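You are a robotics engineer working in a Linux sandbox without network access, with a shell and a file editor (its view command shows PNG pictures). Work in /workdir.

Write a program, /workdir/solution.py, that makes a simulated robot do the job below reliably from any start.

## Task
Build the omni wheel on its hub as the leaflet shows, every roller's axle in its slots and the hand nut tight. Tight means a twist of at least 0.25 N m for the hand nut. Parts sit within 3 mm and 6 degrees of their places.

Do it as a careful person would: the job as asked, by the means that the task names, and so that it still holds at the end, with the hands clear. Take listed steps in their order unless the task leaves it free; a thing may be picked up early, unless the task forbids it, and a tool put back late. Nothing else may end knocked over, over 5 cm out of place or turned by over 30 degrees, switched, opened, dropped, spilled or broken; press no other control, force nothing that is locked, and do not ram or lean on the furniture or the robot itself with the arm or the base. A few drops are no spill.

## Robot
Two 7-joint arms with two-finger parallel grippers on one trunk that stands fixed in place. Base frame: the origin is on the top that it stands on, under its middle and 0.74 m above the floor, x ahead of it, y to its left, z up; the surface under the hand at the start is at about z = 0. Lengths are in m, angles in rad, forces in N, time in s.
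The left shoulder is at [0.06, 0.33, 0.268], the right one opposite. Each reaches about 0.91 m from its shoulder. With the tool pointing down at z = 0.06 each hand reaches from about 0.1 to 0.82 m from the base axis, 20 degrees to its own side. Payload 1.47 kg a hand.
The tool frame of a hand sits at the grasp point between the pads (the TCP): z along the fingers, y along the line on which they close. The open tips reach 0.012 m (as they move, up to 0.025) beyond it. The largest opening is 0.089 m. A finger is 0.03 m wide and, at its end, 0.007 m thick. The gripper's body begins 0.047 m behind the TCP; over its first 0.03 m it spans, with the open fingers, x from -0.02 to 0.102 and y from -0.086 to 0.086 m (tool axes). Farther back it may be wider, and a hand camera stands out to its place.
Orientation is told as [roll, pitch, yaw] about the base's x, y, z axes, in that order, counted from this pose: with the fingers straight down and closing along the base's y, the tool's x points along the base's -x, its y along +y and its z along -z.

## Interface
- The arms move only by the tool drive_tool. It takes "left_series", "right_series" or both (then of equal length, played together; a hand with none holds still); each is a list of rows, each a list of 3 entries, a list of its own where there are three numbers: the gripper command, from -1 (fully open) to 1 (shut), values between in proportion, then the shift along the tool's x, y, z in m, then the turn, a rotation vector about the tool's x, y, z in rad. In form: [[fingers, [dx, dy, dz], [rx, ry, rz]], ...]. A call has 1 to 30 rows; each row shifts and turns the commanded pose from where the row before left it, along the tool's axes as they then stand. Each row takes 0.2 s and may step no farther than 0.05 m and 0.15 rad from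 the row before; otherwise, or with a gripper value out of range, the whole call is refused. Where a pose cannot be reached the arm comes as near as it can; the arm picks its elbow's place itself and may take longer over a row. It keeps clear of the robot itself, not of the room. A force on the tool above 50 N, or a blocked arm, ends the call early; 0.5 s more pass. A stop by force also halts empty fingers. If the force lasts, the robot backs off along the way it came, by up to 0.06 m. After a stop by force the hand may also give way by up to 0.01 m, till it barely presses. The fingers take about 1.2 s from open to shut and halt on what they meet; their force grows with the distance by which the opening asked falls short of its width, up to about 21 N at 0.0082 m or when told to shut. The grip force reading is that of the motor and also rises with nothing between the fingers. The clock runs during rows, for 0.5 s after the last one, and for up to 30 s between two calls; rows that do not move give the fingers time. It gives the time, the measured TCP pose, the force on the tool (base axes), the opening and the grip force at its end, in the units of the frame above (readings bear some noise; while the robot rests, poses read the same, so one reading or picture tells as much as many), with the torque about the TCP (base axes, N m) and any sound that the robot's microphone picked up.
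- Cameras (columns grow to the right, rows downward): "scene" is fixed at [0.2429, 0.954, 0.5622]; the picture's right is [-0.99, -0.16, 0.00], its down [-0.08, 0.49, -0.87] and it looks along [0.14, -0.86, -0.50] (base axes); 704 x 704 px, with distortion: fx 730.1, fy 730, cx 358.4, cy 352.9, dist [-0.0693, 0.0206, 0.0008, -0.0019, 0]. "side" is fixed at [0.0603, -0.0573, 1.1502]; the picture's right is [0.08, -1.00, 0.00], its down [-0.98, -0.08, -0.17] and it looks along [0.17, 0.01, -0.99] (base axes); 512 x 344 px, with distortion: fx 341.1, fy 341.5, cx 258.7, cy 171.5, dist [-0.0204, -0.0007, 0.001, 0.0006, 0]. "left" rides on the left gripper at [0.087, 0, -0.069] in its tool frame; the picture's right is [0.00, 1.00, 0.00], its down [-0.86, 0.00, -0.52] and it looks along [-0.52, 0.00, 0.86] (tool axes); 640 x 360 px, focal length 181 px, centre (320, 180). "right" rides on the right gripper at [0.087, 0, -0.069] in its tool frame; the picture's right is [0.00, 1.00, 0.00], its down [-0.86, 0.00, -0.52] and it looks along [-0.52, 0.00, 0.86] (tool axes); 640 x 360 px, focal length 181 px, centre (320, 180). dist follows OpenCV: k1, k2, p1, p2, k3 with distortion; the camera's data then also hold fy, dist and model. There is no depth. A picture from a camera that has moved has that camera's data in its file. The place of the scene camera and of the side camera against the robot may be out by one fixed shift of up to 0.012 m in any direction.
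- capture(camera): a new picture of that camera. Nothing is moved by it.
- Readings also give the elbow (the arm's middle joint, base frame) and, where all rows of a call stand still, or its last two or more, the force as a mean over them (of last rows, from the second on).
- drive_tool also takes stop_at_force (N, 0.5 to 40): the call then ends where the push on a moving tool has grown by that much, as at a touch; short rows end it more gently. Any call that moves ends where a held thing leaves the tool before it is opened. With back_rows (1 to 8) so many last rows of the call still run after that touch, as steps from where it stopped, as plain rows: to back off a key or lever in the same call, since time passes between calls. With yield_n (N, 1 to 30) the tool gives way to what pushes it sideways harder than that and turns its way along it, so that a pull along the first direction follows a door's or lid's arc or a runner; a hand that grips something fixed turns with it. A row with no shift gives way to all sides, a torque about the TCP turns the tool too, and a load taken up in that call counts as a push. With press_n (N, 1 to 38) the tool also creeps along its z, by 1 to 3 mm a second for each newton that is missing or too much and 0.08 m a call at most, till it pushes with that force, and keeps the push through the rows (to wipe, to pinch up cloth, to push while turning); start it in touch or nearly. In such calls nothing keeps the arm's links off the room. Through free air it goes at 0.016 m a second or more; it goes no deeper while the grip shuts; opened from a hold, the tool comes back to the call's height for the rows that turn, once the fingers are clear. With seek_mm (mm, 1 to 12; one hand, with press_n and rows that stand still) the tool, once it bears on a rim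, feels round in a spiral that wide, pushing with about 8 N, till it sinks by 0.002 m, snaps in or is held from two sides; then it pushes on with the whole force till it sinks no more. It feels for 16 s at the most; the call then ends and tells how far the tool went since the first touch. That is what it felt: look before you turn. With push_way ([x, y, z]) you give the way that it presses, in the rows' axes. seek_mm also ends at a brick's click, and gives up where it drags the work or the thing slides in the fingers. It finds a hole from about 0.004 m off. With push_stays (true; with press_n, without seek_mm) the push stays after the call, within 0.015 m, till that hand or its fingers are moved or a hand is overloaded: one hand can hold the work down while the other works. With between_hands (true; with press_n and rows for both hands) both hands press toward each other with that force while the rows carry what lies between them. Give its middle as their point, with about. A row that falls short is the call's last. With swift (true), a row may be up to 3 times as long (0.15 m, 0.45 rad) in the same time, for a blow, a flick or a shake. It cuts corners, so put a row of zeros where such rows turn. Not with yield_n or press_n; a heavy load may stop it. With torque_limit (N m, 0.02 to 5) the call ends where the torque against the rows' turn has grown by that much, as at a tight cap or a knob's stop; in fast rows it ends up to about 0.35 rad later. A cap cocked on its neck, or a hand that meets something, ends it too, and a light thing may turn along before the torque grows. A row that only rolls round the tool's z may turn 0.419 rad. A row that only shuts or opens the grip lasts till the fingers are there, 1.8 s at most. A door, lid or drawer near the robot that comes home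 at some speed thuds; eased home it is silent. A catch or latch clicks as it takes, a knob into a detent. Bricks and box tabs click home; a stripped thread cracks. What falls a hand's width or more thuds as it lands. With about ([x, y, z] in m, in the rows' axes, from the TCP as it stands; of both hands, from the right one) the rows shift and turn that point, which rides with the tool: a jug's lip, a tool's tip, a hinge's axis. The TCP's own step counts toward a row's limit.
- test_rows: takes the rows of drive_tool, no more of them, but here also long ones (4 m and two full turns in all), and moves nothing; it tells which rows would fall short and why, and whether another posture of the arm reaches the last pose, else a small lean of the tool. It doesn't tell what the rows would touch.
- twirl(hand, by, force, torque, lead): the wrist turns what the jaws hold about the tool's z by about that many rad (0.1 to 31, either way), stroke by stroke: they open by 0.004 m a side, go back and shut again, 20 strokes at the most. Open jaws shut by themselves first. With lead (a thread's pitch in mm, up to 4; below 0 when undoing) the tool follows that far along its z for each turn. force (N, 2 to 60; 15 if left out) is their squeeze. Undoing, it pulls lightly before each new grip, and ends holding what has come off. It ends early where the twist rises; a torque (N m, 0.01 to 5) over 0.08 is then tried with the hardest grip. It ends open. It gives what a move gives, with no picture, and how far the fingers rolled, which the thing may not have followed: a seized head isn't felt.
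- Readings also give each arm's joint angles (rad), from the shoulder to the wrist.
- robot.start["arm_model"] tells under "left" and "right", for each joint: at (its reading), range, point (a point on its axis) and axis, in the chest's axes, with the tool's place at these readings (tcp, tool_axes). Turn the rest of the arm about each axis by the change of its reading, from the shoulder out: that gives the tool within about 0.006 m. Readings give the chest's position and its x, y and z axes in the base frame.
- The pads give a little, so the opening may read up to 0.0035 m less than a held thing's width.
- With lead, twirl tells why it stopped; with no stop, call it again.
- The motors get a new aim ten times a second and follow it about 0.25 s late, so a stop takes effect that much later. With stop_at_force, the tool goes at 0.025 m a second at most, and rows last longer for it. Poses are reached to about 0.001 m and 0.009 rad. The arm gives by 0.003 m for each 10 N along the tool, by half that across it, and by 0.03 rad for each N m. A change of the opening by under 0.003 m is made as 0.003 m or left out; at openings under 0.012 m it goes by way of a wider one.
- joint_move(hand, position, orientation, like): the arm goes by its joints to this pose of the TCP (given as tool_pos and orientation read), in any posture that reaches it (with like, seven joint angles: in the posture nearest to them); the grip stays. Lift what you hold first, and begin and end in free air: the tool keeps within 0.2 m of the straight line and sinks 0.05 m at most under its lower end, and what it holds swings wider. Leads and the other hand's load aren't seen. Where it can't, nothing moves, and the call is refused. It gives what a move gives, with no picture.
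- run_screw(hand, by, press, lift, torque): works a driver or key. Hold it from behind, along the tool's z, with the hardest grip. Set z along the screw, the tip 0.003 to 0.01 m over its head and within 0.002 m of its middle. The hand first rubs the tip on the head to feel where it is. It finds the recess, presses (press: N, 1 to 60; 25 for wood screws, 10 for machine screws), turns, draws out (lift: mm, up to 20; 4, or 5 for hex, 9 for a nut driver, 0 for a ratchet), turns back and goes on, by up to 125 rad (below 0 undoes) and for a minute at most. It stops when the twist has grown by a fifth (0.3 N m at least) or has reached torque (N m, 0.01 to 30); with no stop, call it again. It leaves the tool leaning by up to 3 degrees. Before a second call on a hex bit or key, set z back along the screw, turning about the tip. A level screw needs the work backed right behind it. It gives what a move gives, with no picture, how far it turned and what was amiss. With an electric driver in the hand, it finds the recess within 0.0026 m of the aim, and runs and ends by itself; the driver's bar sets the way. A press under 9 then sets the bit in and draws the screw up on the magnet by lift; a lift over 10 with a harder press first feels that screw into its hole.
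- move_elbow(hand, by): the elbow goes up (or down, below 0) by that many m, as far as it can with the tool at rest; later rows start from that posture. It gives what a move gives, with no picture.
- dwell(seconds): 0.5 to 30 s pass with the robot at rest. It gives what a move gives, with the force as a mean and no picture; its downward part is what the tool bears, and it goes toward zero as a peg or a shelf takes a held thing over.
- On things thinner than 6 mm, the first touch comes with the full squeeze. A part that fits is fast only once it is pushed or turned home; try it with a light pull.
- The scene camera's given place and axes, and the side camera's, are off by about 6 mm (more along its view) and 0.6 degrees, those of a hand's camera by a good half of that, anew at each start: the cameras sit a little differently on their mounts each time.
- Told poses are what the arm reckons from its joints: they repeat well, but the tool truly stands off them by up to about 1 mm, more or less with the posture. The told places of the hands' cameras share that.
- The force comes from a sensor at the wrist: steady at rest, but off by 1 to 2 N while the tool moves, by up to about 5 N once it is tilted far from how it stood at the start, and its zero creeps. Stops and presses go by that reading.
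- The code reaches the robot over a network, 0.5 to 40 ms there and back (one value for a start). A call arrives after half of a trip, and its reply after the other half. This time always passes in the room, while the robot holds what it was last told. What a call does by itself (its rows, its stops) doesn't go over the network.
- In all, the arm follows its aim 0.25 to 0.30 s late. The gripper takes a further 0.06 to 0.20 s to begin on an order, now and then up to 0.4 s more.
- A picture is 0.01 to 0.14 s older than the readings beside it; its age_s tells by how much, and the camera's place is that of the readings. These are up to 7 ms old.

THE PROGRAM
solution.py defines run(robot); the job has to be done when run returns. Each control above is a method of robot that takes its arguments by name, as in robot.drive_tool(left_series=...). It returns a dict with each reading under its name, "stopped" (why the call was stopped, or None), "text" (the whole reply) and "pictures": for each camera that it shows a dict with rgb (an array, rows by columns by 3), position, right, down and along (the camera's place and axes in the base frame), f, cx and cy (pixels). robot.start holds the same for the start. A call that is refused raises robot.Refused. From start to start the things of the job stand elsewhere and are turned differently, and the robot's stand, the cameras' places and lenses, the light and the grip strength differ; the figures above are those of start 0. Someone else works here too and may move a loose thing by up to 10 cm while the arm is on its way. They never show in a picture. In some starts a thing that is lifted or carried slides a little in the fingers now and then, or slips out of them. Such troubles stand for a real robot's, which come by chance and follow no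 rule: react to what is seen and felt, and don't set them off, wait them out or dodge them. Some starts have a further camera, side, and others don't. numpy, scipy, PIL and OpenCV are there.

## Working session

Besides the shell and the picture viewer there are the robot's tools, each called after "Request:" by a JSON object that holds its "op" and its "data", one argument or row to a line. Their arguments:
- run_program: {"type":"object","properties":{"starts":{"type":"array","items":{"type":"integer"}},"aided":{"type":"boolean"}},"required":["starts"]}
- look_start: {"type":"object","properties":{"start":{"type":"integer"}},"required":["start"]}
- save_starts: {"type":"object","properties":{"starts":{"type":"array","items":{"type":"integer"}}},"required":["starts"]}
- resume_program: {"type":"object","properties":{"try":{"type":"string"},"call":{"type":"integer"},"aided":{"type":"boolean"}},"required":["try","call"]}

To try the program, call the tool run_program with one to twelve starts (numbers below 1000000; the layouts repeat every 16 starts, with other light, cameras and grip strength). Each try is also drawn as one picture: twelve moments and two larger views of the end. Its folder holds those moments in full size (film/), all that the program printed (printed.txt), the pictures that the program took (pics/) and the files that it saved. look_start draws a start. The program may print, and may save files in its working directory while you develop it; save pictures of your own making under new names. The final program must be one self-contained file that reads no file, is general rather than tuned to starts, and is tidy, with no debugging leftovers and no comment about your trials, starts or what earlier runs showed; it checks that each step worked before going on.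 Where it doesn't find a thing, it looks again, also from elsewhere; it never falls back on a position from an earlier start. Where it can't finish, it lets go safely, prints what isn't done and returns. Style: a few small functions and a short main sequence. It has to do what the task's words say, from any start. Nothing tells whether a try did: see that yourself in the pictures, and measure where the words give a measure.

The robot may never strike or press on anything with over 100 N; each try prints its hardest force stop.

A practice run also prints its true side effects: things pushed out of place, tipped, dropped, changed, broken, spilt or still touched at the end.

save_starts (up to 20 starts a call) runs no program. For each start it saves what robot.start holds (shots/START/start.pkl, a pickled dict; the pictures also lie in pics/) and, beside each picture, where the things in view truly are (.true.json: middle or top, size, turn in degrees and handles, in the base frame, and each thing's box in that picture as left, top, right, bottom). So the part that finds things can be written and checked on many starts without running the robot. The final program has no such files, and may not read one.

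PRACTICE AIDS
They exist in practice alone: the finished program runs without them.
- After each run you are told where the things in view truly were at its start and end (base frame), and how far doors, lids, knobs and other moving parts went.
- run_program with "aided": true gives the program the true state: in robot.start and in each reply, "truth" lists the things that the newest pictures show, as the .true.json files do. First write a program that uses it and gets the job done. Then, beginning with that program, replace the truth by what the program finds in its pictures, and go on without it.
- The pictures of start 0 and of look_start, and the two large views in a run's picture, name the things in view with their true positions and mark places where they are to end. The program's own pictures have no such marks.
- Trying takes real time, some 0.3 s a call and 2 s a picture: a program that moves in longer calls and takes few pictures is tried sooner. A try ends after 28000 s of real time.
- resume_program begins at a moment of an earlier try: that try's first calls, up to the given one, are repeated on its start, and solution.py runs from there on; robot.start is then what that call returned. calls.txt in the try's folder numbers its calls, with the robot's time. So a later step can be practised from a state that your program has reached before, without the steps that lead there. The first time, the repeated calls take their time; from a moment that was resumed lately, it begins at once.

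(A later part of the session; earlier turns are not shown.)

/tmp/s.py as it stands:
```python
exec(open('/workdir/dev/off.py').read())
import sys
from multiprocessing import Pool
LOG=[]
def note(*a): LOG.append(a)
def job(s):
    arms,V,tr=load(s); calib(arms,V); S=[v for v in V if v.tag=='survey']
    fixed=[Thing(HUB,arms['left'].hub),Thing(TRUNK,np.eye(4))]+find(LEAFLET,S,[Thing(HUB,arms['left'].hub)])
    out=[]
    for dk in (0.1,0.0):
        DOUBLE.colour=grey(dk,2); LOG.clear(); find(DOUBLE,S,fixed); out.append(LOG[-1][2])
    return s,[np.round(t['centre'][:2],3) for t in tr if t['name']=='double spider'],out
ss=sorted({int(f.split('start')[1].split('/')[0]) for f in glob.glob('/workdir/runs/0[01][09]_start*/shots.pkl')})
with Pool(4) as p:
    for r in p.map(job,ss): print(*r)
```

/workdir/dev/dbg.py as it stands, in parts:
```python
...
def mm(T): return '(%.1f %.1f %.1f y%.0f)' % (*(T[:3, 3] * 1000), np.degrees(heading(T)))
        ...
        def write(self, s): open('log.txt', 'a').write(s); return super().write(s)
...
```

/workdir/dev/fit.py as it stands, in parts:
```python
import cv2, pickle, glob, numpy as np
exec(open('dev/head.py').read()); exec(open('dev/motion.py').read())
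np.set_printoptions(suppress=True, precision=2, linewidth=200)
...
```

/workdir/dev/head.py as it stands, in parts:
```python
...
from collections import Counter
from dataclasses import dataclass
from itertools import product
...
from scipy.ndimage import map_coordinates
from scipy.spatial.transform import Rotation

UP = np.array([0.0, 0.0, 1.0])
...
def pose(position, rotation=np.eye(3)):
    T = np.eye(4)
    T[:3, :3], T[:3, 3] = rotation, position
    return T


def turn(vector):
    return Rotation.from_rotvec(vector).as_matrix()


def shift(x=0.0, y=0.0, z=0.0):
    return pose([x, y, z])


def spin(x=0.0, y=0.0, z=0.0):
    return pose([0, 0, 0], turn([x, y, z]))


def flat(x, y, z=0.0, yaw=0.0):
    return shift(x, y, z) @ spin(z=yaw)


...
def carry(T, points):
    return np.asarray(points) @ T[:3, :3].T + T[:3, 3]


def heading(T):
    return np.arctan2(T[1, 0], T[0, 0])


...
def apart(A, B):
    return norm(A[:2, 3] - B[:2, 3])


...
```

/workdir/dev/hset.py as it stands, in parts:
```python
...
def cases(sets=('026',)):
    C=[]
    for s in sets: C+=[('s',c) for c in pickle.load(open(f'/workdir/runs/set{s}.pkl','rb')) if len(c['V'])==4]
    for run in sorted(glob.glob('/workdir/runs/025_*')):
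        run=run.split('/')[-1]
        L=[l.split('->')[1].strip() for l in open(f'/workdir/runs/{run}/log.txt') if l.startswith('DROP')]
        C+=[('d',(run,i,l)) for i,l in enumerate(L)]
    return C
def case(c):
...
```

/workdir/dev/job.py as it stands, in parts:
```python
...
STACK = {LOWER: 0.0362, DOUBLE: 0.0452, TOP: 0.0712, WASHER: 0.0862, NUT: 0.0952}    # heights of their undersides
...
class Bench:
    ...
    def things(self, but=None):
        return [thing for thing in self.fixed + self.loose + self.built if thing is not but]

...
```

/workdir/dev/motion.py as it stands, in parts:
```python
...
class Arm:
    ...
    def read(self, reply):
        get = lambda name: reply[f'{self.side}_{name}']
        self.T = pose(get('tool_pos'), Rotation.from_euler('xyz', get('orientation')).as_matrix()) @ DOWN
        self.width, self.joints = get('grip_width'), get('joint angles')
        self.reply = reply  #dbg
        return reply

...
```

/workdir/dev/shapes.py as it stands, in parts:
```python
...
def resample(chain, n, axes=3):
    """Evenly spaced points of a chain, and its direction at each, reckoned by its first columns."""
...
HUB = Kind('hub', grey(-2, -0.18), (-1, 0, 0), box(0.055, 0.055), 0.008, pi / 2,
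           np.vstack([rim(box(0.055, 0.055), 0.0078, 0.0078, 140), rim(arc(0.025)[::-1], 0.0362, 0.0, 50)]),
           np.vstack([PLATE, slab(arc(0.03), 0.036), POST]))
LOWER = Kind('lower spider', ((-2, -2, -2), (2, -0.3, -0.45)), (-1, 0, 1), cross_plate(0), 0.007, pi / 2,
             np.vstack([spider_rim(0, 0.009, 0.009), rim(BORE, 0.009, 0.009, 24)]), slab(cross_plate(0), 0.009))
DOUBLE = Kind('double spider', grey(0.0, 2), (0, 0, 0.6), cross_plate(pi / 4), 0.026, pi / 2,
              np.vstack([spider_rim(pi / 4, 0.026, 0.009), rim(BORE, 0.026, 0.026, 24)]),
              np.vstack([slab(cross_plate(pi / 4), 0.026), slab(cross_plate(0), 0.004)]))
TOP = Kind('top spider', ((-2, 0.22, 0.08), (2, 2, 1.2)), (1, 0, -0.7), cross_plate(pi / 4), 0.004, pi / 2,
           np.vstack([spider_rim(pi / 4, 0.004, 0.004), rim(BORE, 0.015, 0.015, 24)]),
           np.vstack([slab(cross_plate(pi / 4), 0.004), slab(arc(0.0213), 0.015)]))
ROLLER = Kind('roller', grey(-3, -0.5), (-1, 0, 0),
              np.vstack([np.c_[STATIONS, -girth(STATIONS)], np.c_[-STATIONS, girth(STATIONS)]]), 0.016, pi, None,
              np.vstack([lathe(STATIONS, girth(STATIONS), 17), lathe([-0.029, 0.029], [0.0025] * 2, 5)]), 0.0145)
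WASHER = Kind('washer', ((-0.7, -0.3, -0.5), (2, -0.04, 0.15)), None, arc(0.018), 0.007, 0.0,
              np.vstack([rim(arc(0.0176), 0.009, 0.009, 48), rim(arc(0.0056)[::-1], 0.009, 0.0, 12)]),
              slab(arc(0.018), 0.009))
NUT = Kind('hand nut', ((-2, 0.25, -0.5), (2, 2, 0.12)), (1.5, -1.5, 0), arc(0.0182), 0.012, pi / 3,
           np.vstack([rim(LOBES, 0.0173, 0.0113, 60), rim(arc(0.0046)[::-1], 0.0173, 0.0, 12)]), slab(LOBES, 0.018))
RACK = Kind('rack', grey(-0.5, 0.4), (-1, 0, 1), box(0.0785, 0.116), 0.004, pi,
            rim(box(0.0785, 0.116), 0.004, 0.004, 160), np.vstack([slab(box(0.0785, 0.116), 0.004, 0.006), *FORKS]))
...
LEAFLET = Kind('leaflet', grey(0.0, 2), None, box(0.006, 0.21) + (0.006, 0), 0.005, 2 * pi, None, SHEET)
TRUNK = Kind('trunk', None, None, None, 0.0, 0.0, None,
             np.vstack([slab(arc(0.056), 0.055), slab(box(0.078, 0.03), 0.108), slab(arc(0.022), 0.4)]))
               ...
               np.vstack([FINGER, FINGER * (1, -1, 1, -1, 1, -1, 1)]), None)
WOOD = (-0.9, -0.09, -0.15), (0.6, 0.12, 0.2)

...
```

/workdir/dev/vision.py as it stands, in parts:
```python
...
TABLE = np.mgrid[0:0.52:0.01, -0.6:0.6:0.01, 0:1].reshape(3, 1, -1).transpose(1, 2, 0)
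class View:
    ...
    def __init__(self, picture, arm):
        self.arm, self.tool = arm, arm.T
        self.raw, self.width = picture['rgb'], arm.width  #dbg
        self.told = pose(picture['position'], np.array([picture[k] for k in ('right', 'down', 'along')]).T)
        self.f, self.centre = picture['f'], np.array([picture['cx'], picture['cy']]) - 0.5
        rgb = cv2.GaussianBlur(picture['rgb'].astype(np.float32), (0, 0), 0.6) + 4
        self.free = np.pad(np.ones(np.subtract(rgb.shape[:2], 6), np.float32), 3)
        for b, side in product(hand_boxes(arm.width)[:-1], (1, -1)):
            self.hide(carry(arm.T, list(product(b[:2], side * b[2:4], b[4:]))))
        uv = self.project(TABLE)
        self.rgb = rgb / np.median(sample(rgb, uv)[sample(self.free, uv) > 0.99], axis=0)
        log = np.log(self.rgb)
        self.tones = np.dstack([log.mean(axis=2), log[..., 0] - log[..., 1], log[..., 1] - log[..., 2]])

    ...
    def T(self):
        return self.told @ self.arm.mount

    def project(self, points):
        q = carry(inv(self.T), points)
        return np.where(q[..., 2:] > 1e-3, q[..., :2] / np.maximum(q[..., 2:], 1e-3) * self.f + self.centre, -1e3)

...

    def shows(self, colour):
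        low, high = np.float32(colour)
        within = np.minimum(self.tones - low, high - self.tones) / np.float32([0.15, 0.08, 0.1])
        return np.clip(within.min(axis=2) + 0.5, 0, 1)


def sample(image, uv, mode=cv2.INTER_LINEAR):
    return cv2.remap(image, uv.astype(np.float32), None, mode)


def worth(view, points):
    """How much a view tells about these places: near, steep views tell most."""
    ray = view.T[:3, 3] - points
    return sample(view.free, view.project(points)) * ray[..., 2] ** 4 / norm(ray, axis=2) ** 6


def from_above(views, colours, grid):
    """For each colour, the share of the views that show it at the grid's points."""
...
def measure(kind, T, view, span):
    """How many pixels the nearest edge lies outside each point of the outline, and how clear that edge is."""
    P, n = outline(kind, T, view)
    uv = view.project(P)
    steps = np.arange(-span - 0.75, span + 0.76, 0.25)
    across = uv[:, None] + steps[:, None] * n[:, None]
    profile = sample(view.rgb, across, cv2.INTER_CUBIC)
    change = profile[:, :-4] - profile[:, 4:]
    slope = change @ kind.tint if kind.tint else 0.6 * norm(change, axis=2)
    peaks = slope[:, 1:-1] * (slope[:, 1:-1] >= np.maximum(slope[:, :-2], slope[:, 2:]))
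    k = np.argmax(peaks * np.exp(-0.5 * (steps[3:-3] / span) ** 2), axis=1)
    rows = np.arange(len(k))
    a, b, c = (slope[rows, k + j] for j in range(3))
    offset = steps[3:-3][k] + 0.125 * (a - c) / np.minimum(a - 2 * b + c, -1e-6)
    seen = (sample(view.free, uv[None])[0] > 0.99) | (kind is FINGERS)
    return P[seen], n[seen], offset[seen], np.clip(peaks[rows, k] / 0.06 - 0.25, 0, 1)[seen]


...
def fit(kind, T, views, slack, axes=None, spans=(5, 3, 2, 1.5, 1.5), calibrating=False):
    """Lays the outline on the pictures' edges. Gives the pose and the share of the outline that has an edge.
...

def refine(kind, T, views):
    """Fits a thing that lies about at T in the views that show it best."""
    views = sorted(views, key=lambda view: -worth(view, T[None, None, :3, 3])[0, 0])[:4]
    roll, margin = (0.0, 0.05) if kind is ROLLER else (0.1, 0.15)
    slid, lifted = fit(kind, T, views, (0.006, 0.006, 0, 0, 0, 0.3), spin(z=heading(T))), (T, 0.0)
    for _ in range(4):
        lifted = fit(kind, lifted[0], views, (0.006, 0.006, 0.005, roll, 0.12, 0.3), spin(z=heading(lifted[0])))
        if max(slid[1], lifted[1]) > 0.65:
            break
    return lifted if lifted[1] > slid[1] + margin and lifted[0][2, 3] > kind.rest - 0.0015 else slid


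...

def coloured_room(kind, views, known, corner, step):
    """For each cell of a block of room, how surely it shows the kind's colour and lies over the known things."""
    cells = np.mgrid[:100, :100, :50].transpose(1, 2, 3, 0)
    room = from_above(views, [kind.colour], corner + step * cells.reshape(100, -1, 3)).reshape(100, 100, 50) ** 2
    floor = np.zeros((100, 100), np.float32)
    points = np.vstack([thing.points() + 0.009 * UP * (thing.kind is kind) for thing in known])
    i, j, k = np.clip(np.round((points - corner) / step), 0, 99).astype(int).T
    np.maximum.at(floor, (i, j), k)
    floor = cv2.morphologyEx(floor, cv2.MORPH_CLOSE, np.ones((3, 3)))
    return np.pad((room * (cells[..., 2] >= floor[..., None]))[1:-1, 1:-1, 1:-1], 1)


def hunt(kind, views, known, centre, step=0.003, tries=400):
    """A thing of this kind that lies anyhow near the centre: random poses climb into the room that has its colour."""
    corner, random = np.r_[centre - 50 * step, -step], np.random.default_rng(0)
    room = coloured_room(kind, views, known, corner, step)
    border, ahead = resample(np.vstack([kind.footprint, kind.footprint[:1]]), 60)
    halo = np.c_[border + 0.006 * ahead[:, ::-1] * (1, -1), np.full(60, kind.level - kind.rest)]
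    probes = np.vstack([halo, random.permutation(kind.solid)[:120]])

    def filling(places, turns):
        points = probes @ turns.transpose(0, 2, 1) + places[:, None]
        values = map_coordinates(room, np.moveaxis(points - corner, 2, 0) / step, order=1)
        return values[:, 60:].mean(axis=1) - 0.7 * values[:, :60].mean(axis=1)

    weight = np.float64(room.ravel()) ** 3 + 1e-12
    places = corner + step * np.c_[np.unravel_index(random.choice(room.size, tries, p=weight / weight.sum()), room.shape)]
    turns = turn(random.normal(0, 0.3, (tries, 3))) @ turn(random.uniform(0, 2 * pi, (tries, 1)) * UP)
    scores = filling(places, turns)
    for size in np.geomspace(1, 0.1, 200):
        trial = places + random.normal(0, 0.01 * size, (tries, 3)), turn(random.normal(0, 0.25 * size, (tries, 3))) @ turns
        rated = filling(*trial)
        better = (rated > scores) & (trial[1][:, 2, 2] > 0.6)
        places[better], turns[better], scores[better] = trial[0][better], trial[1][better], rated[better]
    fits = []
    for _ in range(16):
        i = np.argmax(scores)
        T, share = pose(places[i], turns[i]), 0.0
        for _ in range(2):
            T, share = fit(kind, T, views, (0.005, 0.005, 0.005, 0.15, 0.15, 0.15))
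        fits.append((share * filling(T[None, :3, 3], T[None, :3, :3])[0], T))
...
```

View /workdir/v/a.png

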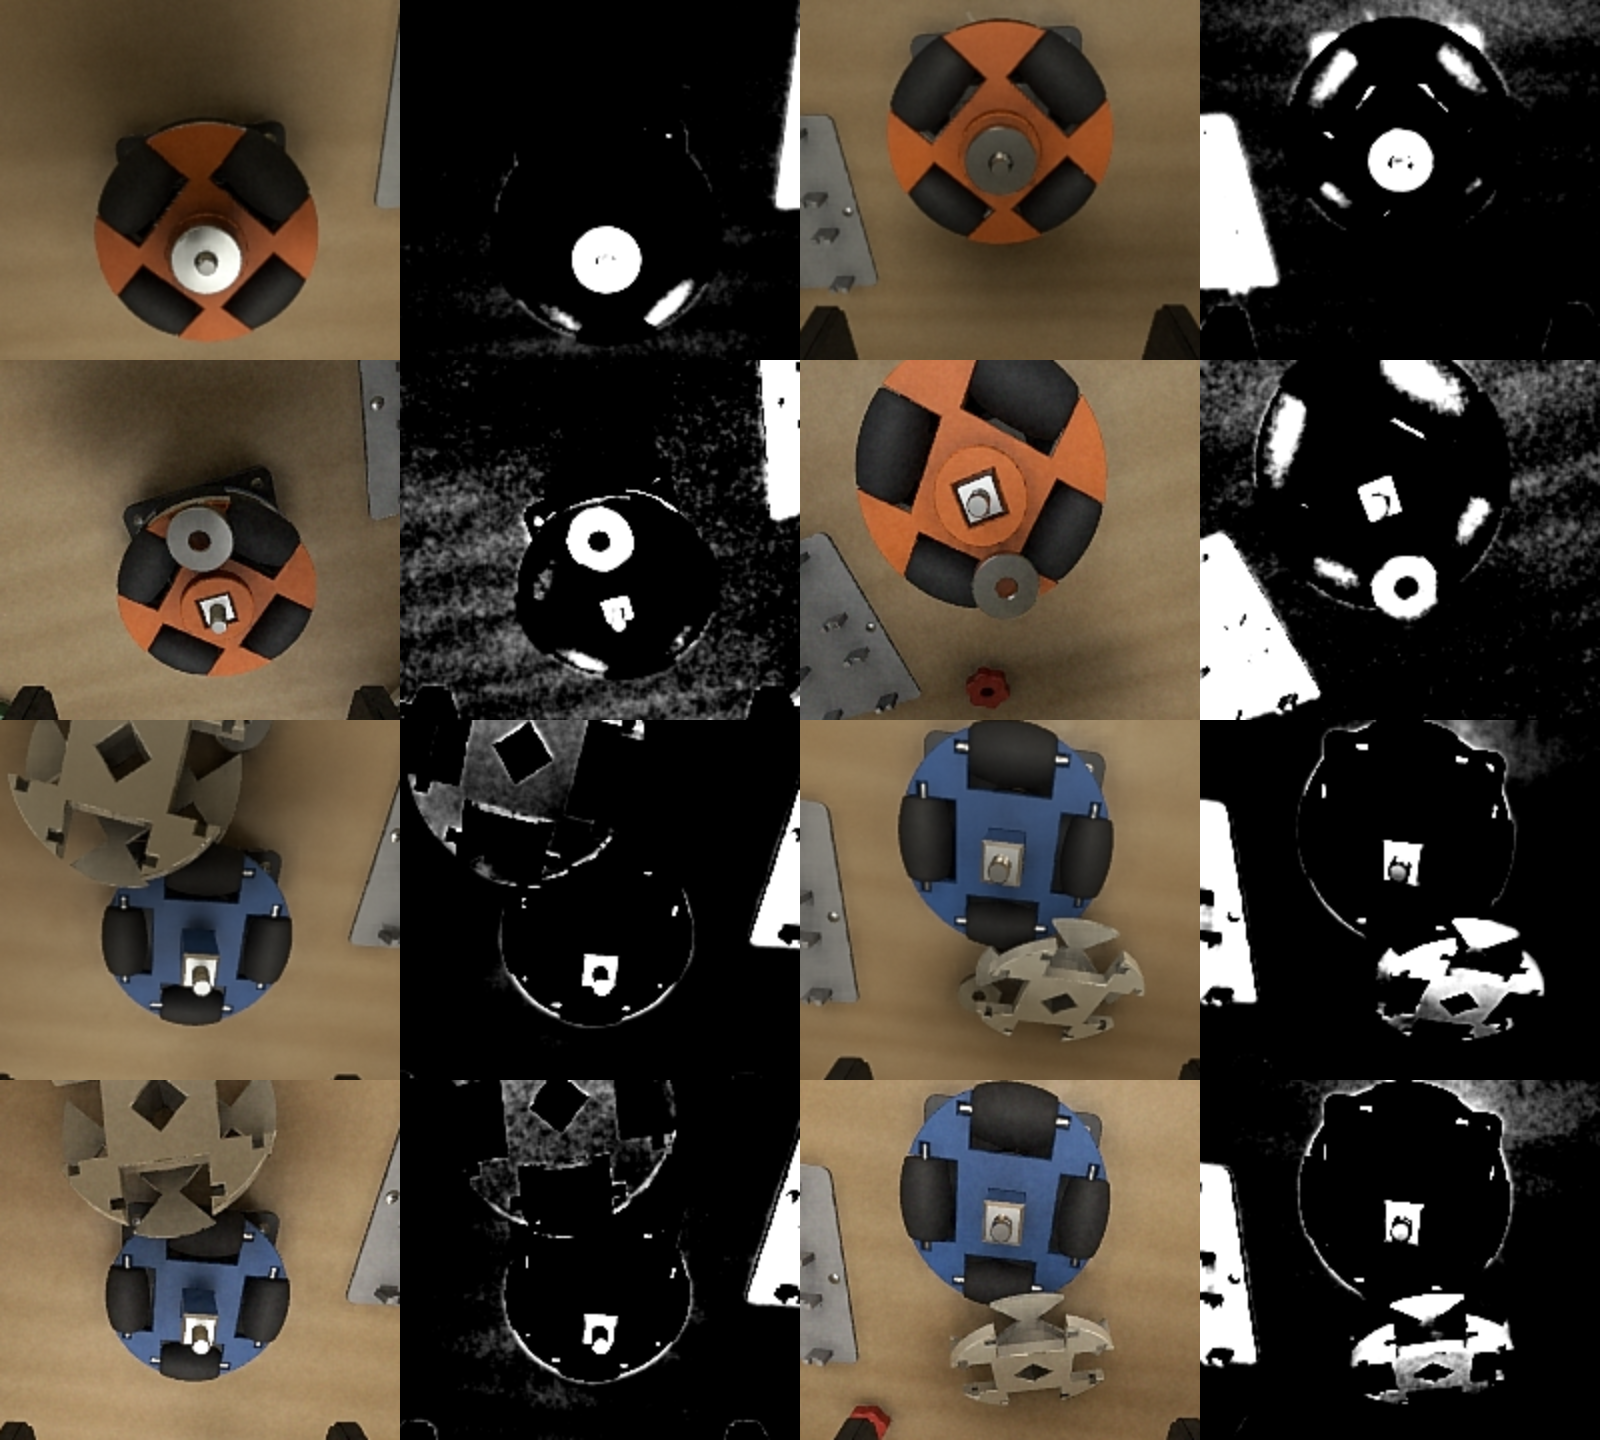

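```bash
cd /workdir && python - <<'E'
v=open('dev/vision.py').read()
def rep(a,b):
    global v
    assert v.count(a)==1,(a,v.count(a))
    v=v.replace(a,b)
rep("""        for b, side in product(hand_boxes""","""        self.depth = np.full_like(self.free, 9.0)
        for b, side in product(hand_boxes""")
rep("""    def shows(self, colour):""","""    def discount(self, things, colour):
        \"\"\"Notes what known things cover, and takes out those that look like the colour sought.\"\"\"
        shown, mistakable = self.shows(colour), np.zeros(self.free.shape, bool)
        for thing in things:
            depth, points = np.full_like(self.depth, 9.0), thing.points()
            u, v = np.clip(np.round(self.project(points)), 0, np.subtract(depth.shape[::-1], 1)).astype(int).T
            np.minimum.at(depth, (v, u), norm(points - self.T[:3, 3], axis=1))
            depth = cv2.morphologyEx(cv2.erode(depth, np.ones((3, 3))), cv2.MORPH_OPEN, np.ones((7, 7)))
            mistakable[depth < self.depth] = shown[depth < 9].mean() > 0.4
            self.depth = np.minimum(self.depth, depth)
        self.free[mistakable] = 0

    def sees(self, points):
        uv = self.project(points)
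        return sample(self.free, uv) * (sample(self.depth, uv) > norm(points - self.T[:3, 3], axis=2) - 0.008)

    def shows(self, colour):""")
rep("return sample(view.free, view.project(points)) * ray","return view.sees(points) * ray")
rep("seen = (sample(view.free, uv[None])[0] > 0.99) |","seen = (view.sees(P[None])[0] > 0.99) |")
rep("""    room = coloured_room(kind, views, known, corner, step)
""","""    views = [copy(view) for view in views]
    for view in views:
        view.free = view.free.copy()
        view.discount(known, kind.colour)
    room = coloured_room(kind, views, known, corner, step)
""")
open('dev/vision.py','w').write(v)
h=open('dev/head.py').read()
h=h.replace("from dataclasses import","from copy import copy\nfrom dataclasses import")
open('dev/head.py','w').write(h)
E
cat > /tmp/v2.py <<'E'
exec(open('/workdir/dev/hset.py').read())
for c in cases():
    if c[0]=='s' and (c[1]['run'][4:],c[1]['n']) in (('start18',26),('start21',30),('start20',37),('start23',30)):
        name,kind,V,known,centre=case(c); print(name)
        d=centre-known[0].T[:2,3]; p=np.r_[known[0].T[:2,3]+d/norm(d)*.11,.05]
        for v in V:
            uv=v.project(p+np.random.default_rng(0).uniform(-.03,.03,(1,400,3))*[1,1,0]); t=sample(v.tones,uv)[sample(v.free,uv)>.5]
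            w=sample(v.tones,v.project(TABLE))[0]; w=w[abs(w).max(1)>0]
            if len(t): print('  ',np.percentile(t,[25,50,75],axis=0).T.round(2).tolist(),' table',np.percentile(w,[15,85],axis=0).T.round(2).tolist())
E
python /tmp/v2.py
```

```text
026_start18/26 double spider [(105, 36)]
   [[-0.42, -0.05, 0.02], [-0.07, -0.06, -0.05], [-0.09, -0.08, -0.06]]  table [[-0.53, 0.19], [-0.11, 0.04], [-0.11, 0.05]]
   [[-0.43, 0.02, 0.09], [-0.1, -0.09, -0.08], [-0.13, -0.1, -0.08]]  table [[-0.64, 0.21], [-0.09, 0.03], [-0.12, 0.06]]
   [[-0.42, -0.18, -0.08], [-0.1, -0.09, -0.04], [-0.11, -0.09, -0.04]]  table [[-1.01, 0.16], [-0.08, 0.01], [-0.06, 0.06]]
   [[-0.32, -0.02, 0.12], [-0.09, -0.07, -0.05], [-0.16, -0.11, -0.07]]  table [[-0.28, 0.18], [-0.15, 0.05], [-0.28, 0.06]]
026_start20/37 double spider [(96, 40)]
   [[-0.15, 0.07, 0.31], [-0.08, -0.07, -0.04], [-0.12, -0.09, -0.04]]  table [[-0.47, 0.25], [-0.1, 0.06], [-0.13, 0.09]]
   [[-0.14, 0.02, 0.16], [-0.12, -0.11, -0.08], [-0.17, -0.14, -0.09]]  table [[-0.83, 0.17], [-0.1, 0.01], [-0.06, 0.03]]
   [[0.15, 0.48, 0.65], [-0.11, -0.11, -0.09], [-0.15, -0.13, -0.1]]  table [[-1.08, 0.32], [-0.1, 0.05], [-0.15, 0.11]]
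   [[-0.09, 0.3, 0.43], [-0.12, -0.11, -0.04], [-0.19, -0.17, -0.08]]  table [[-0.46, 0.17], [-0.15, 0.04], [-0.21, 0.07]]
026_start21/30 double spider [(107, 40)]
   [[-0.5, -0.04, 0.03], [-0.08, -0.07, -0.05], [-0.1, -0.08, -0.06]]  table [[-0.53, 0.19], [-0.11, 0.04], [-0.11, 0.05]]
   [[-0.48, 0.03, 0.07], [-0.09, -0.07, -0.06], [-0.11, -0.09, -0.07]]  table [[-0.65, 0.21], [-0.08, 0.04], [-0.11, 0.07]]
   [[-0.39, -0.07, -0.02], [-0.09, -0.08, -0.05], [-0.12, -0.1, -0.05]]  table [[-0.93, 0.2], [-0.07, 0.02], [-0.07, 0.04]]
   [[-0.34, -0.03, 0.09], [-0.1, -0.08, -0.05], [-0.17, -0.12, -0.07]]  table [[-0.28, 0.19], [-0.16, 0.04], [-0.28, 0.05]]
026_start23/30 double spider [(104, 36)]
   [[-0.34, 0.19, 0.34], [-0.11, -0.08, -0.07], [-0.15, -0.1, -0.08]]  table [[-0.42, 0.2], [-0.11, 0.05], [-0.12, 0.1]]
   [[-0.24, 0.04, 0.28], [-0.14, -0.12, -0.1], [-0.2, -0.17, -0.12]]  table [[-0.95, 0.15], [-0.06, 0.02], [-0.05, 0.04]]
   [[0.17, 0.54, 0.62], [-0.13, -0.13, -0.12], [-0.13, -0.12, -0.1]]  table [[-0.95, 0.25], [-0.11, 0.05], [-0.12, 0.16]]
   [[-0.07, 0.33, 0.52], [-0.13, -0.12, -0.1], [-0.17, -0.16, -0.12]]  table [[-0.44, 0.18], [-0.13, 0.04], [-0.18, 0.1]]
```

```bash
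cd /workdir && sed -i "s/for dk in (0.1,0.0):/for dk in (0,):/; s/DOUBLE.colour=grey(dk,2); //" /tmp/s.py && sed -i "s/DOUBLE = Kind('double spider', grey(0.0, 2),/DOUBLE = Kind('double spider', ((-0.25, -0.3, -0.42), (2, -0.03, -0.04)),/" dev/shapes.py && python /tmp/s.py | cut -c1-110 && cat > /tmp/h.py <<'E'
exec(open('/workdir/dev/hset.py').read())
import sys
from multiprocessing import Pool
LOG=[]
def note(*a): LOG.append(a)
def show(v,th,tag): LOG.append((v,th[0][1]))
def job(c):
    name,kind,V,known,centre=case(c); t=time.time(); hunt(kind,V,known,centre); r,T=LOG[-2][2],LOG[-1][1]
    return '%-58s %.2f r%.0f z%.0f t%.2f'%(name[4:],r,apart(T,known[0].T)*1e3,T[2,3]*1e3,np.arccos(T[2,2])),time.time()-t
C=cases(sys.argv[1].split(','))
with Pool(2) as p: R=p.map(job,C)
for r in R: print(r[0])
print(np.mean([r[1] for r in R]))
E
OMP_NUM_THREADS=1 python /tmp/h.py 026
```

```text
16 [array([0.49, 0.19])] [[(0.53, '(492.5 186.8 0.0 y78)'), (0.06, '(482.0 -667.3 -0.0 y44)')]]
17 [array([ 0.43, -0.  ])] [[(0.59, '(434.7 -1.4 -0.0 y35)'), (0.07, '(401.1 -8.5 -0.0 y82)')]]
18 [array([0.41, 0.16])] [[(0.54, '(411.9 160.4 -0.0 y81)'), (0.08, '(406.2 193.2 -0.0 y33)')]]
19 [array([0.44, 0.36])] [[(0.66, '(434.3 357.3 -0.0 y83)'), (0.07, '(427.8 391.4 -0.0 y35)')]]
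20 [array([0.38, 0.23])] [[(0.63, '(382.4 226.6 -0.0 y71)'), (0.08, '(382.9 260.1 -0.0 y23)')]]
21 [array([0.45, 0.16])] [[(0.52, '(445.7 163.9 -0.0 y5)'), (0.08, '(431.9 194.8 -0.0 y47)')]]
22 [array([0.41, 0.28])] [[(0.6, '(410.8 276.7 0.0 y15)'), (0.07, '(391.7 304.3 -0.0 y58)')]]
23 [array([0.38, 0.22])] [[(0.65, '(382.4 220.6 -0.0 y6)'), (0.08, '(372.5 188.8 -0.0 y50)')]]
24 [array([0.43, 0.31])] [[(0.63, '(431.1 308.3 -0.0 y6)'), (0.07, '(417.5 338.9 -0.0 y47)')]]
25 [array([0.42, 0.24])] [[(0.55, '(416.0 243.6 0.0 y30)'), (0.07, '(437.1 270.8 0.0 y75)')]]
26 [array([0.44, 0.12])] [[(0.54, '(442.0 123.6 -0.0 y77)'), (0.08, '(424.2 94.5 -0.0 y35)')]]
27 [array([0.45, 0.13])] [[(0.58, '(453.1 126.3 -0.0 y67)'), (0.07, '(417.9 125.2 0.0 y18)')]]
28 [array([0.41, 0.32])] [[(0.49, '(414.5 318.1 -0.0 y4)'), (0.06, '(83.7 -290.0 0.0 y74)')]]
29 [array([0.48, 0.09])] [[(0.56, '(484.3 88.8 -0.0 y32)'), (0.08, '(488.8 55.7 -0.0 y75)')]]
30 [array([0.46, 0.25])] [[(0.59, '(458.4 247.7 0.0 y77)'), (0.08, '(452.4 280.7 0.0 y33)')]]
31 [array([0.43, 0.24])] [[(0.52, '(427.2 238.7 0.0 y69)'), (0.06, '(404.4 213.8 -0.0 y26)')]]
start11/3 lower spider [(1, 41)]                           0.14 r1 z36 t0.01
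start16/28 double spider [(0, 58)]                         0.02 r21 z74 t0.81
start16/56 washer [(0, 91)]                                0.42 r0 z86 t0.06
start16/58 washer [(0, 91)]                                0.11 r253 z114 t1.03
start16/59 washer [(0, 91)]                                0.44 r0 z87 t0.05
start17/62 washer [(44, 83)]                               0.56 r45 z79 t0.14
start17/63 washer [(44, 83)]                               0.41 r45 z79 t0.14
start17/65 washer [(44, 83)]                               0.37 r44 z79 t0.12
start18/26 double spider [(105, 36)]                       0.45 r100 z24 t0.43
start18/27 double spider [(105, 36)]                       0.00 r248 z108 t1.02
start18/28 double spider [(105, 36)]                       0.00 r244 z34 t0.57
start18/62 roller [(84, 23)]                               0.25 r83 z23 t0.83
start18/63 roller [(84, 23)]                               0.08 r93 z21 t0.62
start18/64 roller [(84, 23)]                               0.00 r179 z128 t0.74
start19/3 lower spider [(1, 41)]                           0.03 r29 z57 t1.05
start19/48 roller slip                                     0.21 r27 z101 t0.60
start19/61 washer [(1, 91)]                                0.34 r0 z86 t0.04
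start19/62 washer [(1, 91)]                                0.36 r0 z86 t0.04
start19/63 washer [(1, 91)]                                0.39 r0 z86 t0.07
start20/4 roller None                                      0.11 r52 z4 t0.15
start20/5 roller None                                      0.09 r41 z29 t0.32
start20/27 roller [(118, 15), (198, 15)]                   0.06 r46 z18 t1.09
start20/28 roller [(118, 15), (198, 15)]                   0.08 r41 z6 t0.12
start20/29 roller [(118, 15), (198, 15)]                   0.40 r341 z23 t0.00
start20/37 double spider [(96, 40)]                        0.47 r89 z30 t0.51
start20/43 roller [(260, 15)]                              0.04 r44 z69 t0.11
start20/44 roller [(260, 15)]                              0.03 r195 z31 t0.17
start20/45 roller [(260, 15)]                              0.40 r341 z24 t0.00
start20/53 roller [(106, 15)]                              0.04 r190 z34 t0.96
start20/54 roller [(106, 15)]                              0.40 r341 z23 t0.02
start20/72 roller [(35, 94)]                               0.21 r34 z95 t0.69
start20/82 top spider [(1, 79)]                            0.17 r1 z72 t0.02
start20/87 washer [(84, 5)]                                0.83 r84 z1 t0.06
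start20/90 washer [(84, 5)]                                0.78 r78 z1 t0.06
start20/93 washer [(84, 5)]                                0.70 r75 z1 t0.05
start21/30 double spider [(107, 40)]                       0.39 r101 z29 t0.50
start21/31 double spider [(107, 40)]                       0.01 r227 z92 t1.01
start21/32 double spider [(107, 40)]                       0.01 r213 z36 t0.81
start21/71 top spider [(1, 79)]                            0.14 r0 z72 t0.01
start21/74 washer [(1, 91)]                                0.44 r0 z87 t0.03
start21/75 washer [(1, 91)]                                0.26 r1 z89 t0.30
start21/76 washer [(1, 91)]                                0.10 r62 z12 t1.15
start23/30 double spider [(104, 36)]                       0.50 r99 z26 t0.43
start24/22 roller None                                     0.28 r45 z33 t0.85
start24/24 roller None                                     0.19 r45 z33 t0.83
start24/25 roller None                                     0.26 r45 z33 t0.84
start25/53 top spider [(1, 79)]                            0.13 r1 z72 t0.02
start25/59 hand nut [(98, 9)]                              0.34 r97 z-3 t0.10
start25/60 hand nut [(98, 9)]                              0.05 r8 z86 t1.10
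start25/61 hand nut [(98, 9)]                              0.28 r97 z-2 t0.20
start26/53 top spider [(1, 79)]                            0.14 r1 z72 t0.01
start17/0 lower spider [(0, 41)]                           0.03 r33 z47 t1.17
start18/0 top spider [(1, 79)]                             0.01 r30 z71 t0.15
start20/0 roller [(189, 15)]                               0.05 r192 z33 t0.95
start20/1 roller [(47, 68)]                                0.48 r47 z69 t0.02
start21/0 top spider [(1, 79)]                             0.01 r35 z85 t1.05
start22/0 roller [(120, 18)]                               0.07 r43 z42 t0.32
start22/1 roller [(177, 15)]                               0.07 r43 z45 t0.17
start22/2 roller [(34, 69)]                                0.22 r34 z70 t0.64
start23/0 double spider [(1, 58)]                          0.02 r0 z95 t0.38
start25/0 roller [(149, 15)]                               0.03 r42 z66 t0.70
start25/1 roller [(254, 15)]                               0.07 r144 z24 t0.19
start25/2 roller [(312, 15)]                               0.04 r44 z69 t0.18
start25/3 roller [(108, 22)]                               0.03 r44 z71 t0.21
start26/0 hand nut [(1, 111)]                              0.52 r1 z102 t0.04
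start28/0 roller [(111, 15), (342, 15)]                    0.06 r43 z49 t0.25
start28/1 roller [(46, 58)]                                0.38 r46 z59 t0.13
start29/0 roller [(166, 15)]                               0.11 r41 z8 t0.14
start29/1 roller [(132, 15)]                               0.08 r42 z42 t0.31
start29/2 roller [(135, 15), (104, 15)]                    0.10 r41 z6 t0.12
start29/3 roller [(193, 15)]                               0.07 r41 z6 t0.07
start30/0 roller [(47, 42)]                                0.39 r47 z43 t0.00
start31/0 double spider [(106, 40)]                        0.46 r98 z29 t0.51
1.8938082080997833
```

```bash
cd /workdir && python - <<'E'
v=open('dev/vision.py').read()
def rep(a,b):
    global v
    assert v.count(a)==1,(a,v.count(a))
    v=v.replace(a,b)
a=v.index("    def discount("); b=v.index("    def sees(")
v=v[:a]+'''    def past(self, things, alike):
        """This view without what the things stand in front of, and without those of them that are of these kinds."""
        view = copy(self)
        for thing in things:
            depth, points = np.full_like(self.depth, 9.0), thing.points()
            u, v = np.clip(np.round(self.project(points)), 0, np.subtract(depth.shape[::-1], 1)).astype(int).T
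            np.minimum.at(depth, (v, u), norm(points - self.T[:3, 3], axis=1))
            depth = cv2.morphologyEx(cv2.erode(depth, np.ones((3, 3))), cv2.MORPH_OPEN, np.ones((7, 7)))
            view.free = np.where(depth < view.depth, self.free * (thing.kind not in alike), view.free)
            view.depth = np.minimum(view.depth, depth)
        return view

'''+v[b:]
rep("""    views = [copy(view) for view in views]
    for view in views:
        view.free = view.free.copy()
        view.discount(known, kind.colour)
""","""    views = [view.past(known, ALIKE.get(kind, ())) for view in views]
""")
open('dev/vision.py','w').write(v)
s=open('dev/shapes.py').read()
s=s.replace("WOOD = (","ALIKE = {ROLLER: (HUB, TRUNK, ROLLER), DOUBLE: (LEAFLET, RACK), WASHER: (LEAFLET, RACK, DOUBLE)}\nWOOD = (")
open('dev/shapes.py','w').write(s)
E
OMP_NUM_THREADS=1 python /tmp/h.py 026 | sed 's/  */ /g' | awk '{ if ($(NF-3)>0.08 || $2!="roller") print }'
```

```text
start11/3 lower spider [(1, 41)] 0.63 r0 z36 t0.02
start16/28 double spider [(0, 58)] 0.56 r0 z46 t0.00
start16/56 washer [(0, 91)] 0.41 r0 z86 t0.06
start16/58 washer [(0, 91)] 0.15 r269 z123 t1.04
start16/59 washer [(0, 91)] 0.44 r0 z87 t0.05
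start17/62 washer [(44, 83)] 0.56 r45 z79 t0.14
start17/63 washer [(44, 83)] 0.42 r44 z79 t0.14
start17/65 washer [(44, 83)] 0.42 r44 z79 t0.12
start18/26 double spider [(105, 36)] 0.45 r100 z24 t0.43
start18/27 double spider [(105, 36)] 0.00 r248 z108 t1.02
start18/28 double spider [(105, 36)] 0.00 r265 z24 t0.81
start18/62 roller [(84, 23)] 0.25 r83 z24 t0.82
start19/3 lower spider [(1, 41)] 0.61 r1 z35 t0.02
start19/48 roller slip 0.32 r27 z101 t0.61
start19/61 washer [(1, 91)] 0.34 r0 z86 t0.08
start19/62 washer [(1, 91)] 0.37 r0 z87 t0.04
start19/63 washer [(1, 91)] 0.40 r0 z86 t0.09
start20/29 roller [(118, 15), (198, 15)] 0.41 r341 z23 t0.01
start20/37 double spider [(96, 40)] 0.47 r89 z30 t0.51
start20/45 roller [(260, 15)] 0.41 r341 z24 t0.00
start20/54 roller [(106, 15)] 0.41 r341 z23 t0.02
start20/72 roller [(35, 94)] 0.29 r34 z95 t0.73
start20/82 top spider [(1, 79)] 0.63 r0 z73 t0.00
start20/87 washer [(84, 5)] 0.84 r84 z1 t0.07
start20/90 washer [(84, 5)] 0.78 r78 z1 t0.06
start20/93 washer [(84, 5)] 0.70 r75 z1 t0.04
start21/30 double spider [(107, 40)] 0.39 r101 z29 t0.50
start21/31 double spider [(107, 40)] 0.01 r227 z92 t1.01
start21/32 double spider [(107, 40)] 0.01 r210 z42 t0.97
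start21/71 top spider [(1, 79)] 0.59 r0 z73 t0.01
start21/74 washer [(1, 91)] 0.29 r2 z93 t0.42
start21/75 washer [(1, 91)] 0.17 r229 z38 t0.86
start21/76 washer [(1, 91)] 0.11 r198 z100 t0.66
start23/30 double spider [(104, 36)] 0.50 r99 z26 t0.43
start24/22 roller None 0.11 r45 z33 t0.85
start24/25 roller None 0.10 r43 z37 t0.68
start25/53 top spider [(1, 79)] 0.64 r0 z73 t0.00
start25/59 hand nut [(98, 9)] 0.34 r97 z-3 t0.10
start25/60 hand nut [(98, 9)] 0.04 r8 z84 t1.10
start25/61 hand nut [(98, 9)] 0.28 r97 z-2 t0.20
start26/53 top spider [(1, 79)] 0.68 r1 z72 t0.00
start17/0 lower spider [(0, 41)] 0.68 r1 z35 t0.02
start18/0 top spider [(1, 79)] 0.66 r0 z72 t0.00
start20/1 roller [(47, 68)] 0.50 r47 z69 t0.05
start21/0 top spider [(1, 79)] 0.68 r0 z72 t0.00
start22/2 roller [(34, 69)] 0.25 r34 z70 t0.64
start23/0 double spider [(1, 58)] 0.59 r0 z45 t0.00
start26/0 hand nut [(1, 111)] 0.52 r0 z102 t0.02
start28/1 roller [(46, 58)] 0.38 r46 z59 t0.13
start30/0 roller [(47, 42)] 0.37 r47 z43 t0.02
start31/0 double spider [(106, 40)] 0.46 r98 z29 t0.51awk: cmd. line:1: (FILENAME=- FNR=74) fatal: attempt to access field -2
```

```bash
cd /workdir && python - <<'E'
v=open('dev/vision.py').read()
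a=v.index("def coloured_room(")
v=v[:a]+'''def coloured_room(kind, views, known, corner, step):
    """For each cell of a block of room, how surely it shows the kind's colour and lies over the known things."""
    cells = np.mgrid[:100, :100, :50].transpose(1, 2, 3, 0)
    room = from_above(views, [kind.colour], corner + step * cells.reshape(100, -1, 3)).reshape(100, 100, 50) ** 2
    floor = np.zeros((100, 100), np.float32)
    points = np.vstack([thing.points() + 0.009 * UP * (thing.kind is kind) for thing in known])
    i, j, k = np.clip(np.round((points - corner) / step), 0, 99).astype(int).T
    np.maximum.at(floor, (i, j), k)
    floor = cv2.morphologyEx(floor, cv2.MORPH_CLOSE, np.ones((3, 3)))
    return np.pad((room * (cells[..., 2] >= floor[..., None]))[1:-1, 1:-1, 1:-1], 1)


def climb(rate, places, random):
    """Lets poses at these places wander toward higher ratings; gives the best that lie apart."""
    jitter = lambda size: random.normal(0, size, places.shape)
    turns = turn(jitter(0.3)) @ turn(jitter(pi) * UP)
    scores, best = rate(places, turns), []
    for size in np.geomspace(1, 0.1, 200):
        trial = places + jitter(0.01 * size), turn(jitter(0.25 * size)) @ turns
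        rated = rate(*trial)
        better = (rated > scores) & (trial[1][:, 2, 2] > 0.6)
        places[better], turns[better], scores[better] = trial[0][better], trial[1][better], rated[better]
    for i in np.argsort(-scores):
        if all(norm(places[i] - T[:3, 3]) > 0.004 for T in best):
            best.append(pose(places[i], turns[i]))
    return best[:16]


def hunt(kind, views, known, centre, guesses=(), step=0.003):
    """The pose of a thing of this kind that rests anyhow on the table or on known things near the centre, if any."""
    corner, random = np.r_[centre - 50 * step, -step], np.random.default_rng(0)
    views = [view.past(known, ALIKE.get(kind, ())) for view in views]
    room = coloured_room(kind, views, known, corner, step)
    border, ahead = resample(np.vstack([kind.footprint, kind.footprint[:1]]), 60)
    halo = np.c_[border + 0.006 * ahead[:, ::-1] * (1, -1), np.full(60, kind.level - kind.rest)]
    probes = np.vstack([halo, random.permutation(kind.solid)[:120]])
    props = cKDTree(np.vstack([thing.points() for thing in known]))

    def filling(places, turns):
        points = probes @ turns.transpose(0, 2, 1) + places[:, None]
        values = map_coordinates(room, np.moveaxis(points - corner, 2, 0) / step, order=1)
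        return values[:, 60:].mean(axis=1) - 0.7 * values[:, :60].mean(axis=1)

    weight = np.float64(room.ravel()) ** 3 + 1e-12
    cells = np.c_[np.unravel_index(random.choice(room.size, 400, p=weight / weight.sum()), room.shape)]
    fits = []
    for T in [*guesses, *climb(filling, corner + step * cells, random)]:
        for _ in range(2):
            T, share = fit(kind, T, views, (0.005, 0.005, 0.005, 0.15, 0.15, 0.15))
        points = carry(T, kind.solid)
        resting = min(points[:, 2].min(), props.query(points)[0].min()) < 0.02
        fits.append((resting * share * filling(T[None, :3, 3], T[None, :3, :3])[0], T))
    rating, T = max(fits, key=lambda pair: pair[0])
    note('hunt', kind.name, rating, mm(T), T[:3, 2])  #dbg
    show(views[-1], [(kind, T)], 'hunt')  #dbg
    return tidied(kind, T) if rating > 0.15 else None
'''
def rep(a,b):
    global v
    assert v.count(a)==1,(a,v.count(a))
    v=v.replace(a,b)
rep('''def refine(kind''','''def tidied(kind, T):
    """The pose without a roller's roll, and flat on the table if it is nearly so."""
    if kind is ROLLER:
        T = flat(*T[:3, 3], heading(T)) @ spin(y=-np.arcsin(T[2, 0]))
    sunk, level = kind.rest - T[2, 3], T[2, 2] > np.cos(0.03 if kind in (LOWER, DOUBLE, TOP) else 0.08)
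    return flat(*T[:2, 3], kind.rest, heading(T)) if sunk > 0.0015 or sunk > -0.0012 and level else T


def refine(kind''')
open('dev/vision.py','w').write(v)
h=open('dev/head.py').read()
h=h.replace("from scipy.spatial.transform","from scipy.spatial import cKDTree\nfrom scipy.spatial.transform")
open('dev/head.py','w').write(h)
s=open('dev/shapes.py').read()
s=s.replace("ALIKE = {ROLLER: (HUB, TRUNK, ROLLER), ","ALIKE = {")
open('dev/shapes.py','w').write(s)
t=open('/tmp/h.py').read()
t=t.replace("hunt(kind,V,known,centre)","hunt(kind,V,known,centre,[known[0].T@shift(z=STACK[kind])] if kind in STACK else [])")
t=t.replace("LOG=[]","LOG=[]; STACK = {LOWER: 0.0362, DOUBLE: 0.0452, TOP: 0.0712, WASHER: 0.0862, NUT: 0.0952}")
t=t.replace("for r in R: print(r[0])","for r in R:\n    if float(r[0].split()[-4])>.09: print(' '.join(r[0].split()))")
open('/tmp/h.py','w').write(t)
E
OMP_NUM_THREADS=1 python /tmp/h.py 026
```

```text
start11/3 lower spider [(1, 41)] 0.62 r0 z36 t0.01
start16/28 double spider [(0, 58)] 0.56 r0 z46 t0.00
start16/56 washer [(0, 91)] 0.42 r0 z86 t0.06
start16/58 washer [(0, 91)] 0.29 r1 z86 t0.02
start16/59 washer [(0, 91)] 0.44 r0 z87 t0.06
start17/62 washer [(44, 83)] 0.55 r45 z79 t0.14
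start17/63 washer [(44, 83)] 0.41 r44 z79 t0.14
start17/65 washer [(44, 83)] 0.42 r44 z79 t0.12
start18/26 double spider [(105, 36)] 0.45 r100 z24 t0.43
start18/62 roller [(84, 23)] 0.24 r83 z23 t0.86
start19/3 lower spider [(1, 41)] 0.61 r1 z35 t0.02
start19/48 roller slip 0.24 r27 z101 t0.78
start19/61 washer [(1, 91)] 0.34 r0 z86 t0.06
start19/62 washer [(1, 91)] 0.37 r0 z87 t0.04
start19/63 washer [(1, 91)] 0.39 r0 z86 t0.07
start20/5 roller None 0.10 r50 z9 t0.67
start20/29 roller [(118, 15), (198, 15)] 0.41 r341 z23 t0.30
start20/37 double spider [(96, 40)] 0.47 r89 z30 t0.51
start20/45 roller [(260, 15)] 0.40 r341 z23 t0.19
start20/54 roller [(106, 15)] 0.40 r341 z23 t0.16
start20/72 roller [(35, 94)] 0.19 r34 z94 t0.75
start20/82 top spider [(1, 79)] 0.64 r0 z73 t0.01
start20/87 washer [(84, 5)] 0.83 r84 z1 t0.07
start20/90 washer [(84, 5)] 0.78 r78 z1 t0.07
start20/93 washer [(84, 5)] 0.70 r75 z1 t0.05
start21/30 double spider [(107, 40)] 0.39 r101 z29 t0.50
start21/71 top spider [(1, 79)] 0.59 r0 z73 t0.01
start21/74 washer [(1, 91)] 0.44 r0 z87 t0.03
start21/75 washer [(1, 91)] 0.33 r1 z86 t0.01
start21/76 washer [(1, 91)] 0.10 r236 z28 t1.21
start23/30 double spider [(104, 36)] 0.51 r99 z26 t0.43
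start24/22 roller None 0.29 r45 z33 t0.95
start24/24 roller None 0.15 r45 z38 t0.77
start24/25 roller None 0.28 r45 z32 t0.84
start25/53 top spider [(1, 79)] 0.64 r0 z73 t0.00
start25/59 hand nut [(98, 9)] 0.34 r97 z-3 t0.10
start25/61 hand nut [(98, 9)] 0.28 r97 z-2 t0.19
start26/53 top spider [(1, 79)] 0.69 r1 z72 t0.00
start17/0 lower spider [(0, 41)] 0.68 r1 z35 t0.02
start18/0 top spider [(1, 79)] 0.66 r0 z72 t0.00
start20/1 roller [(47, 68)] 0.46 r47 z69 t0.36
start21/0 top spider [(1, 79)] 0.69 r0 z72 t0.00
start22/2 roller [(34, 69)] 0.20 r34 z70 t0.64
start23/0 double spider [(1, 58)] 0.59 r0 z45 t0.00
start26/0 hand nut [(1, 111)] 0.52 r0 z102 t0.02
start28/0 roller [(111, 15), (342, 15)] 0.12 r44 z51 t0.29
start28/1 roller [(46, 58)] 0.26 r46 z59 t0.59
start29/0 roller [(166, 15)] 0.12 r40 z7 t0.72
start29/1 roller [(132, 15)] 0.10 r41 z6 t0.59
start29/2 roller [(135, 15), (104, 15)] 0.11 r41 z6 t0.35
start30/0 roller [(47, 42)] 0.39 r47 z43 t0.31
start31/0 double spider [(106, 40)] 0.46 r98 z29 t0.51
2.322706777755528
```

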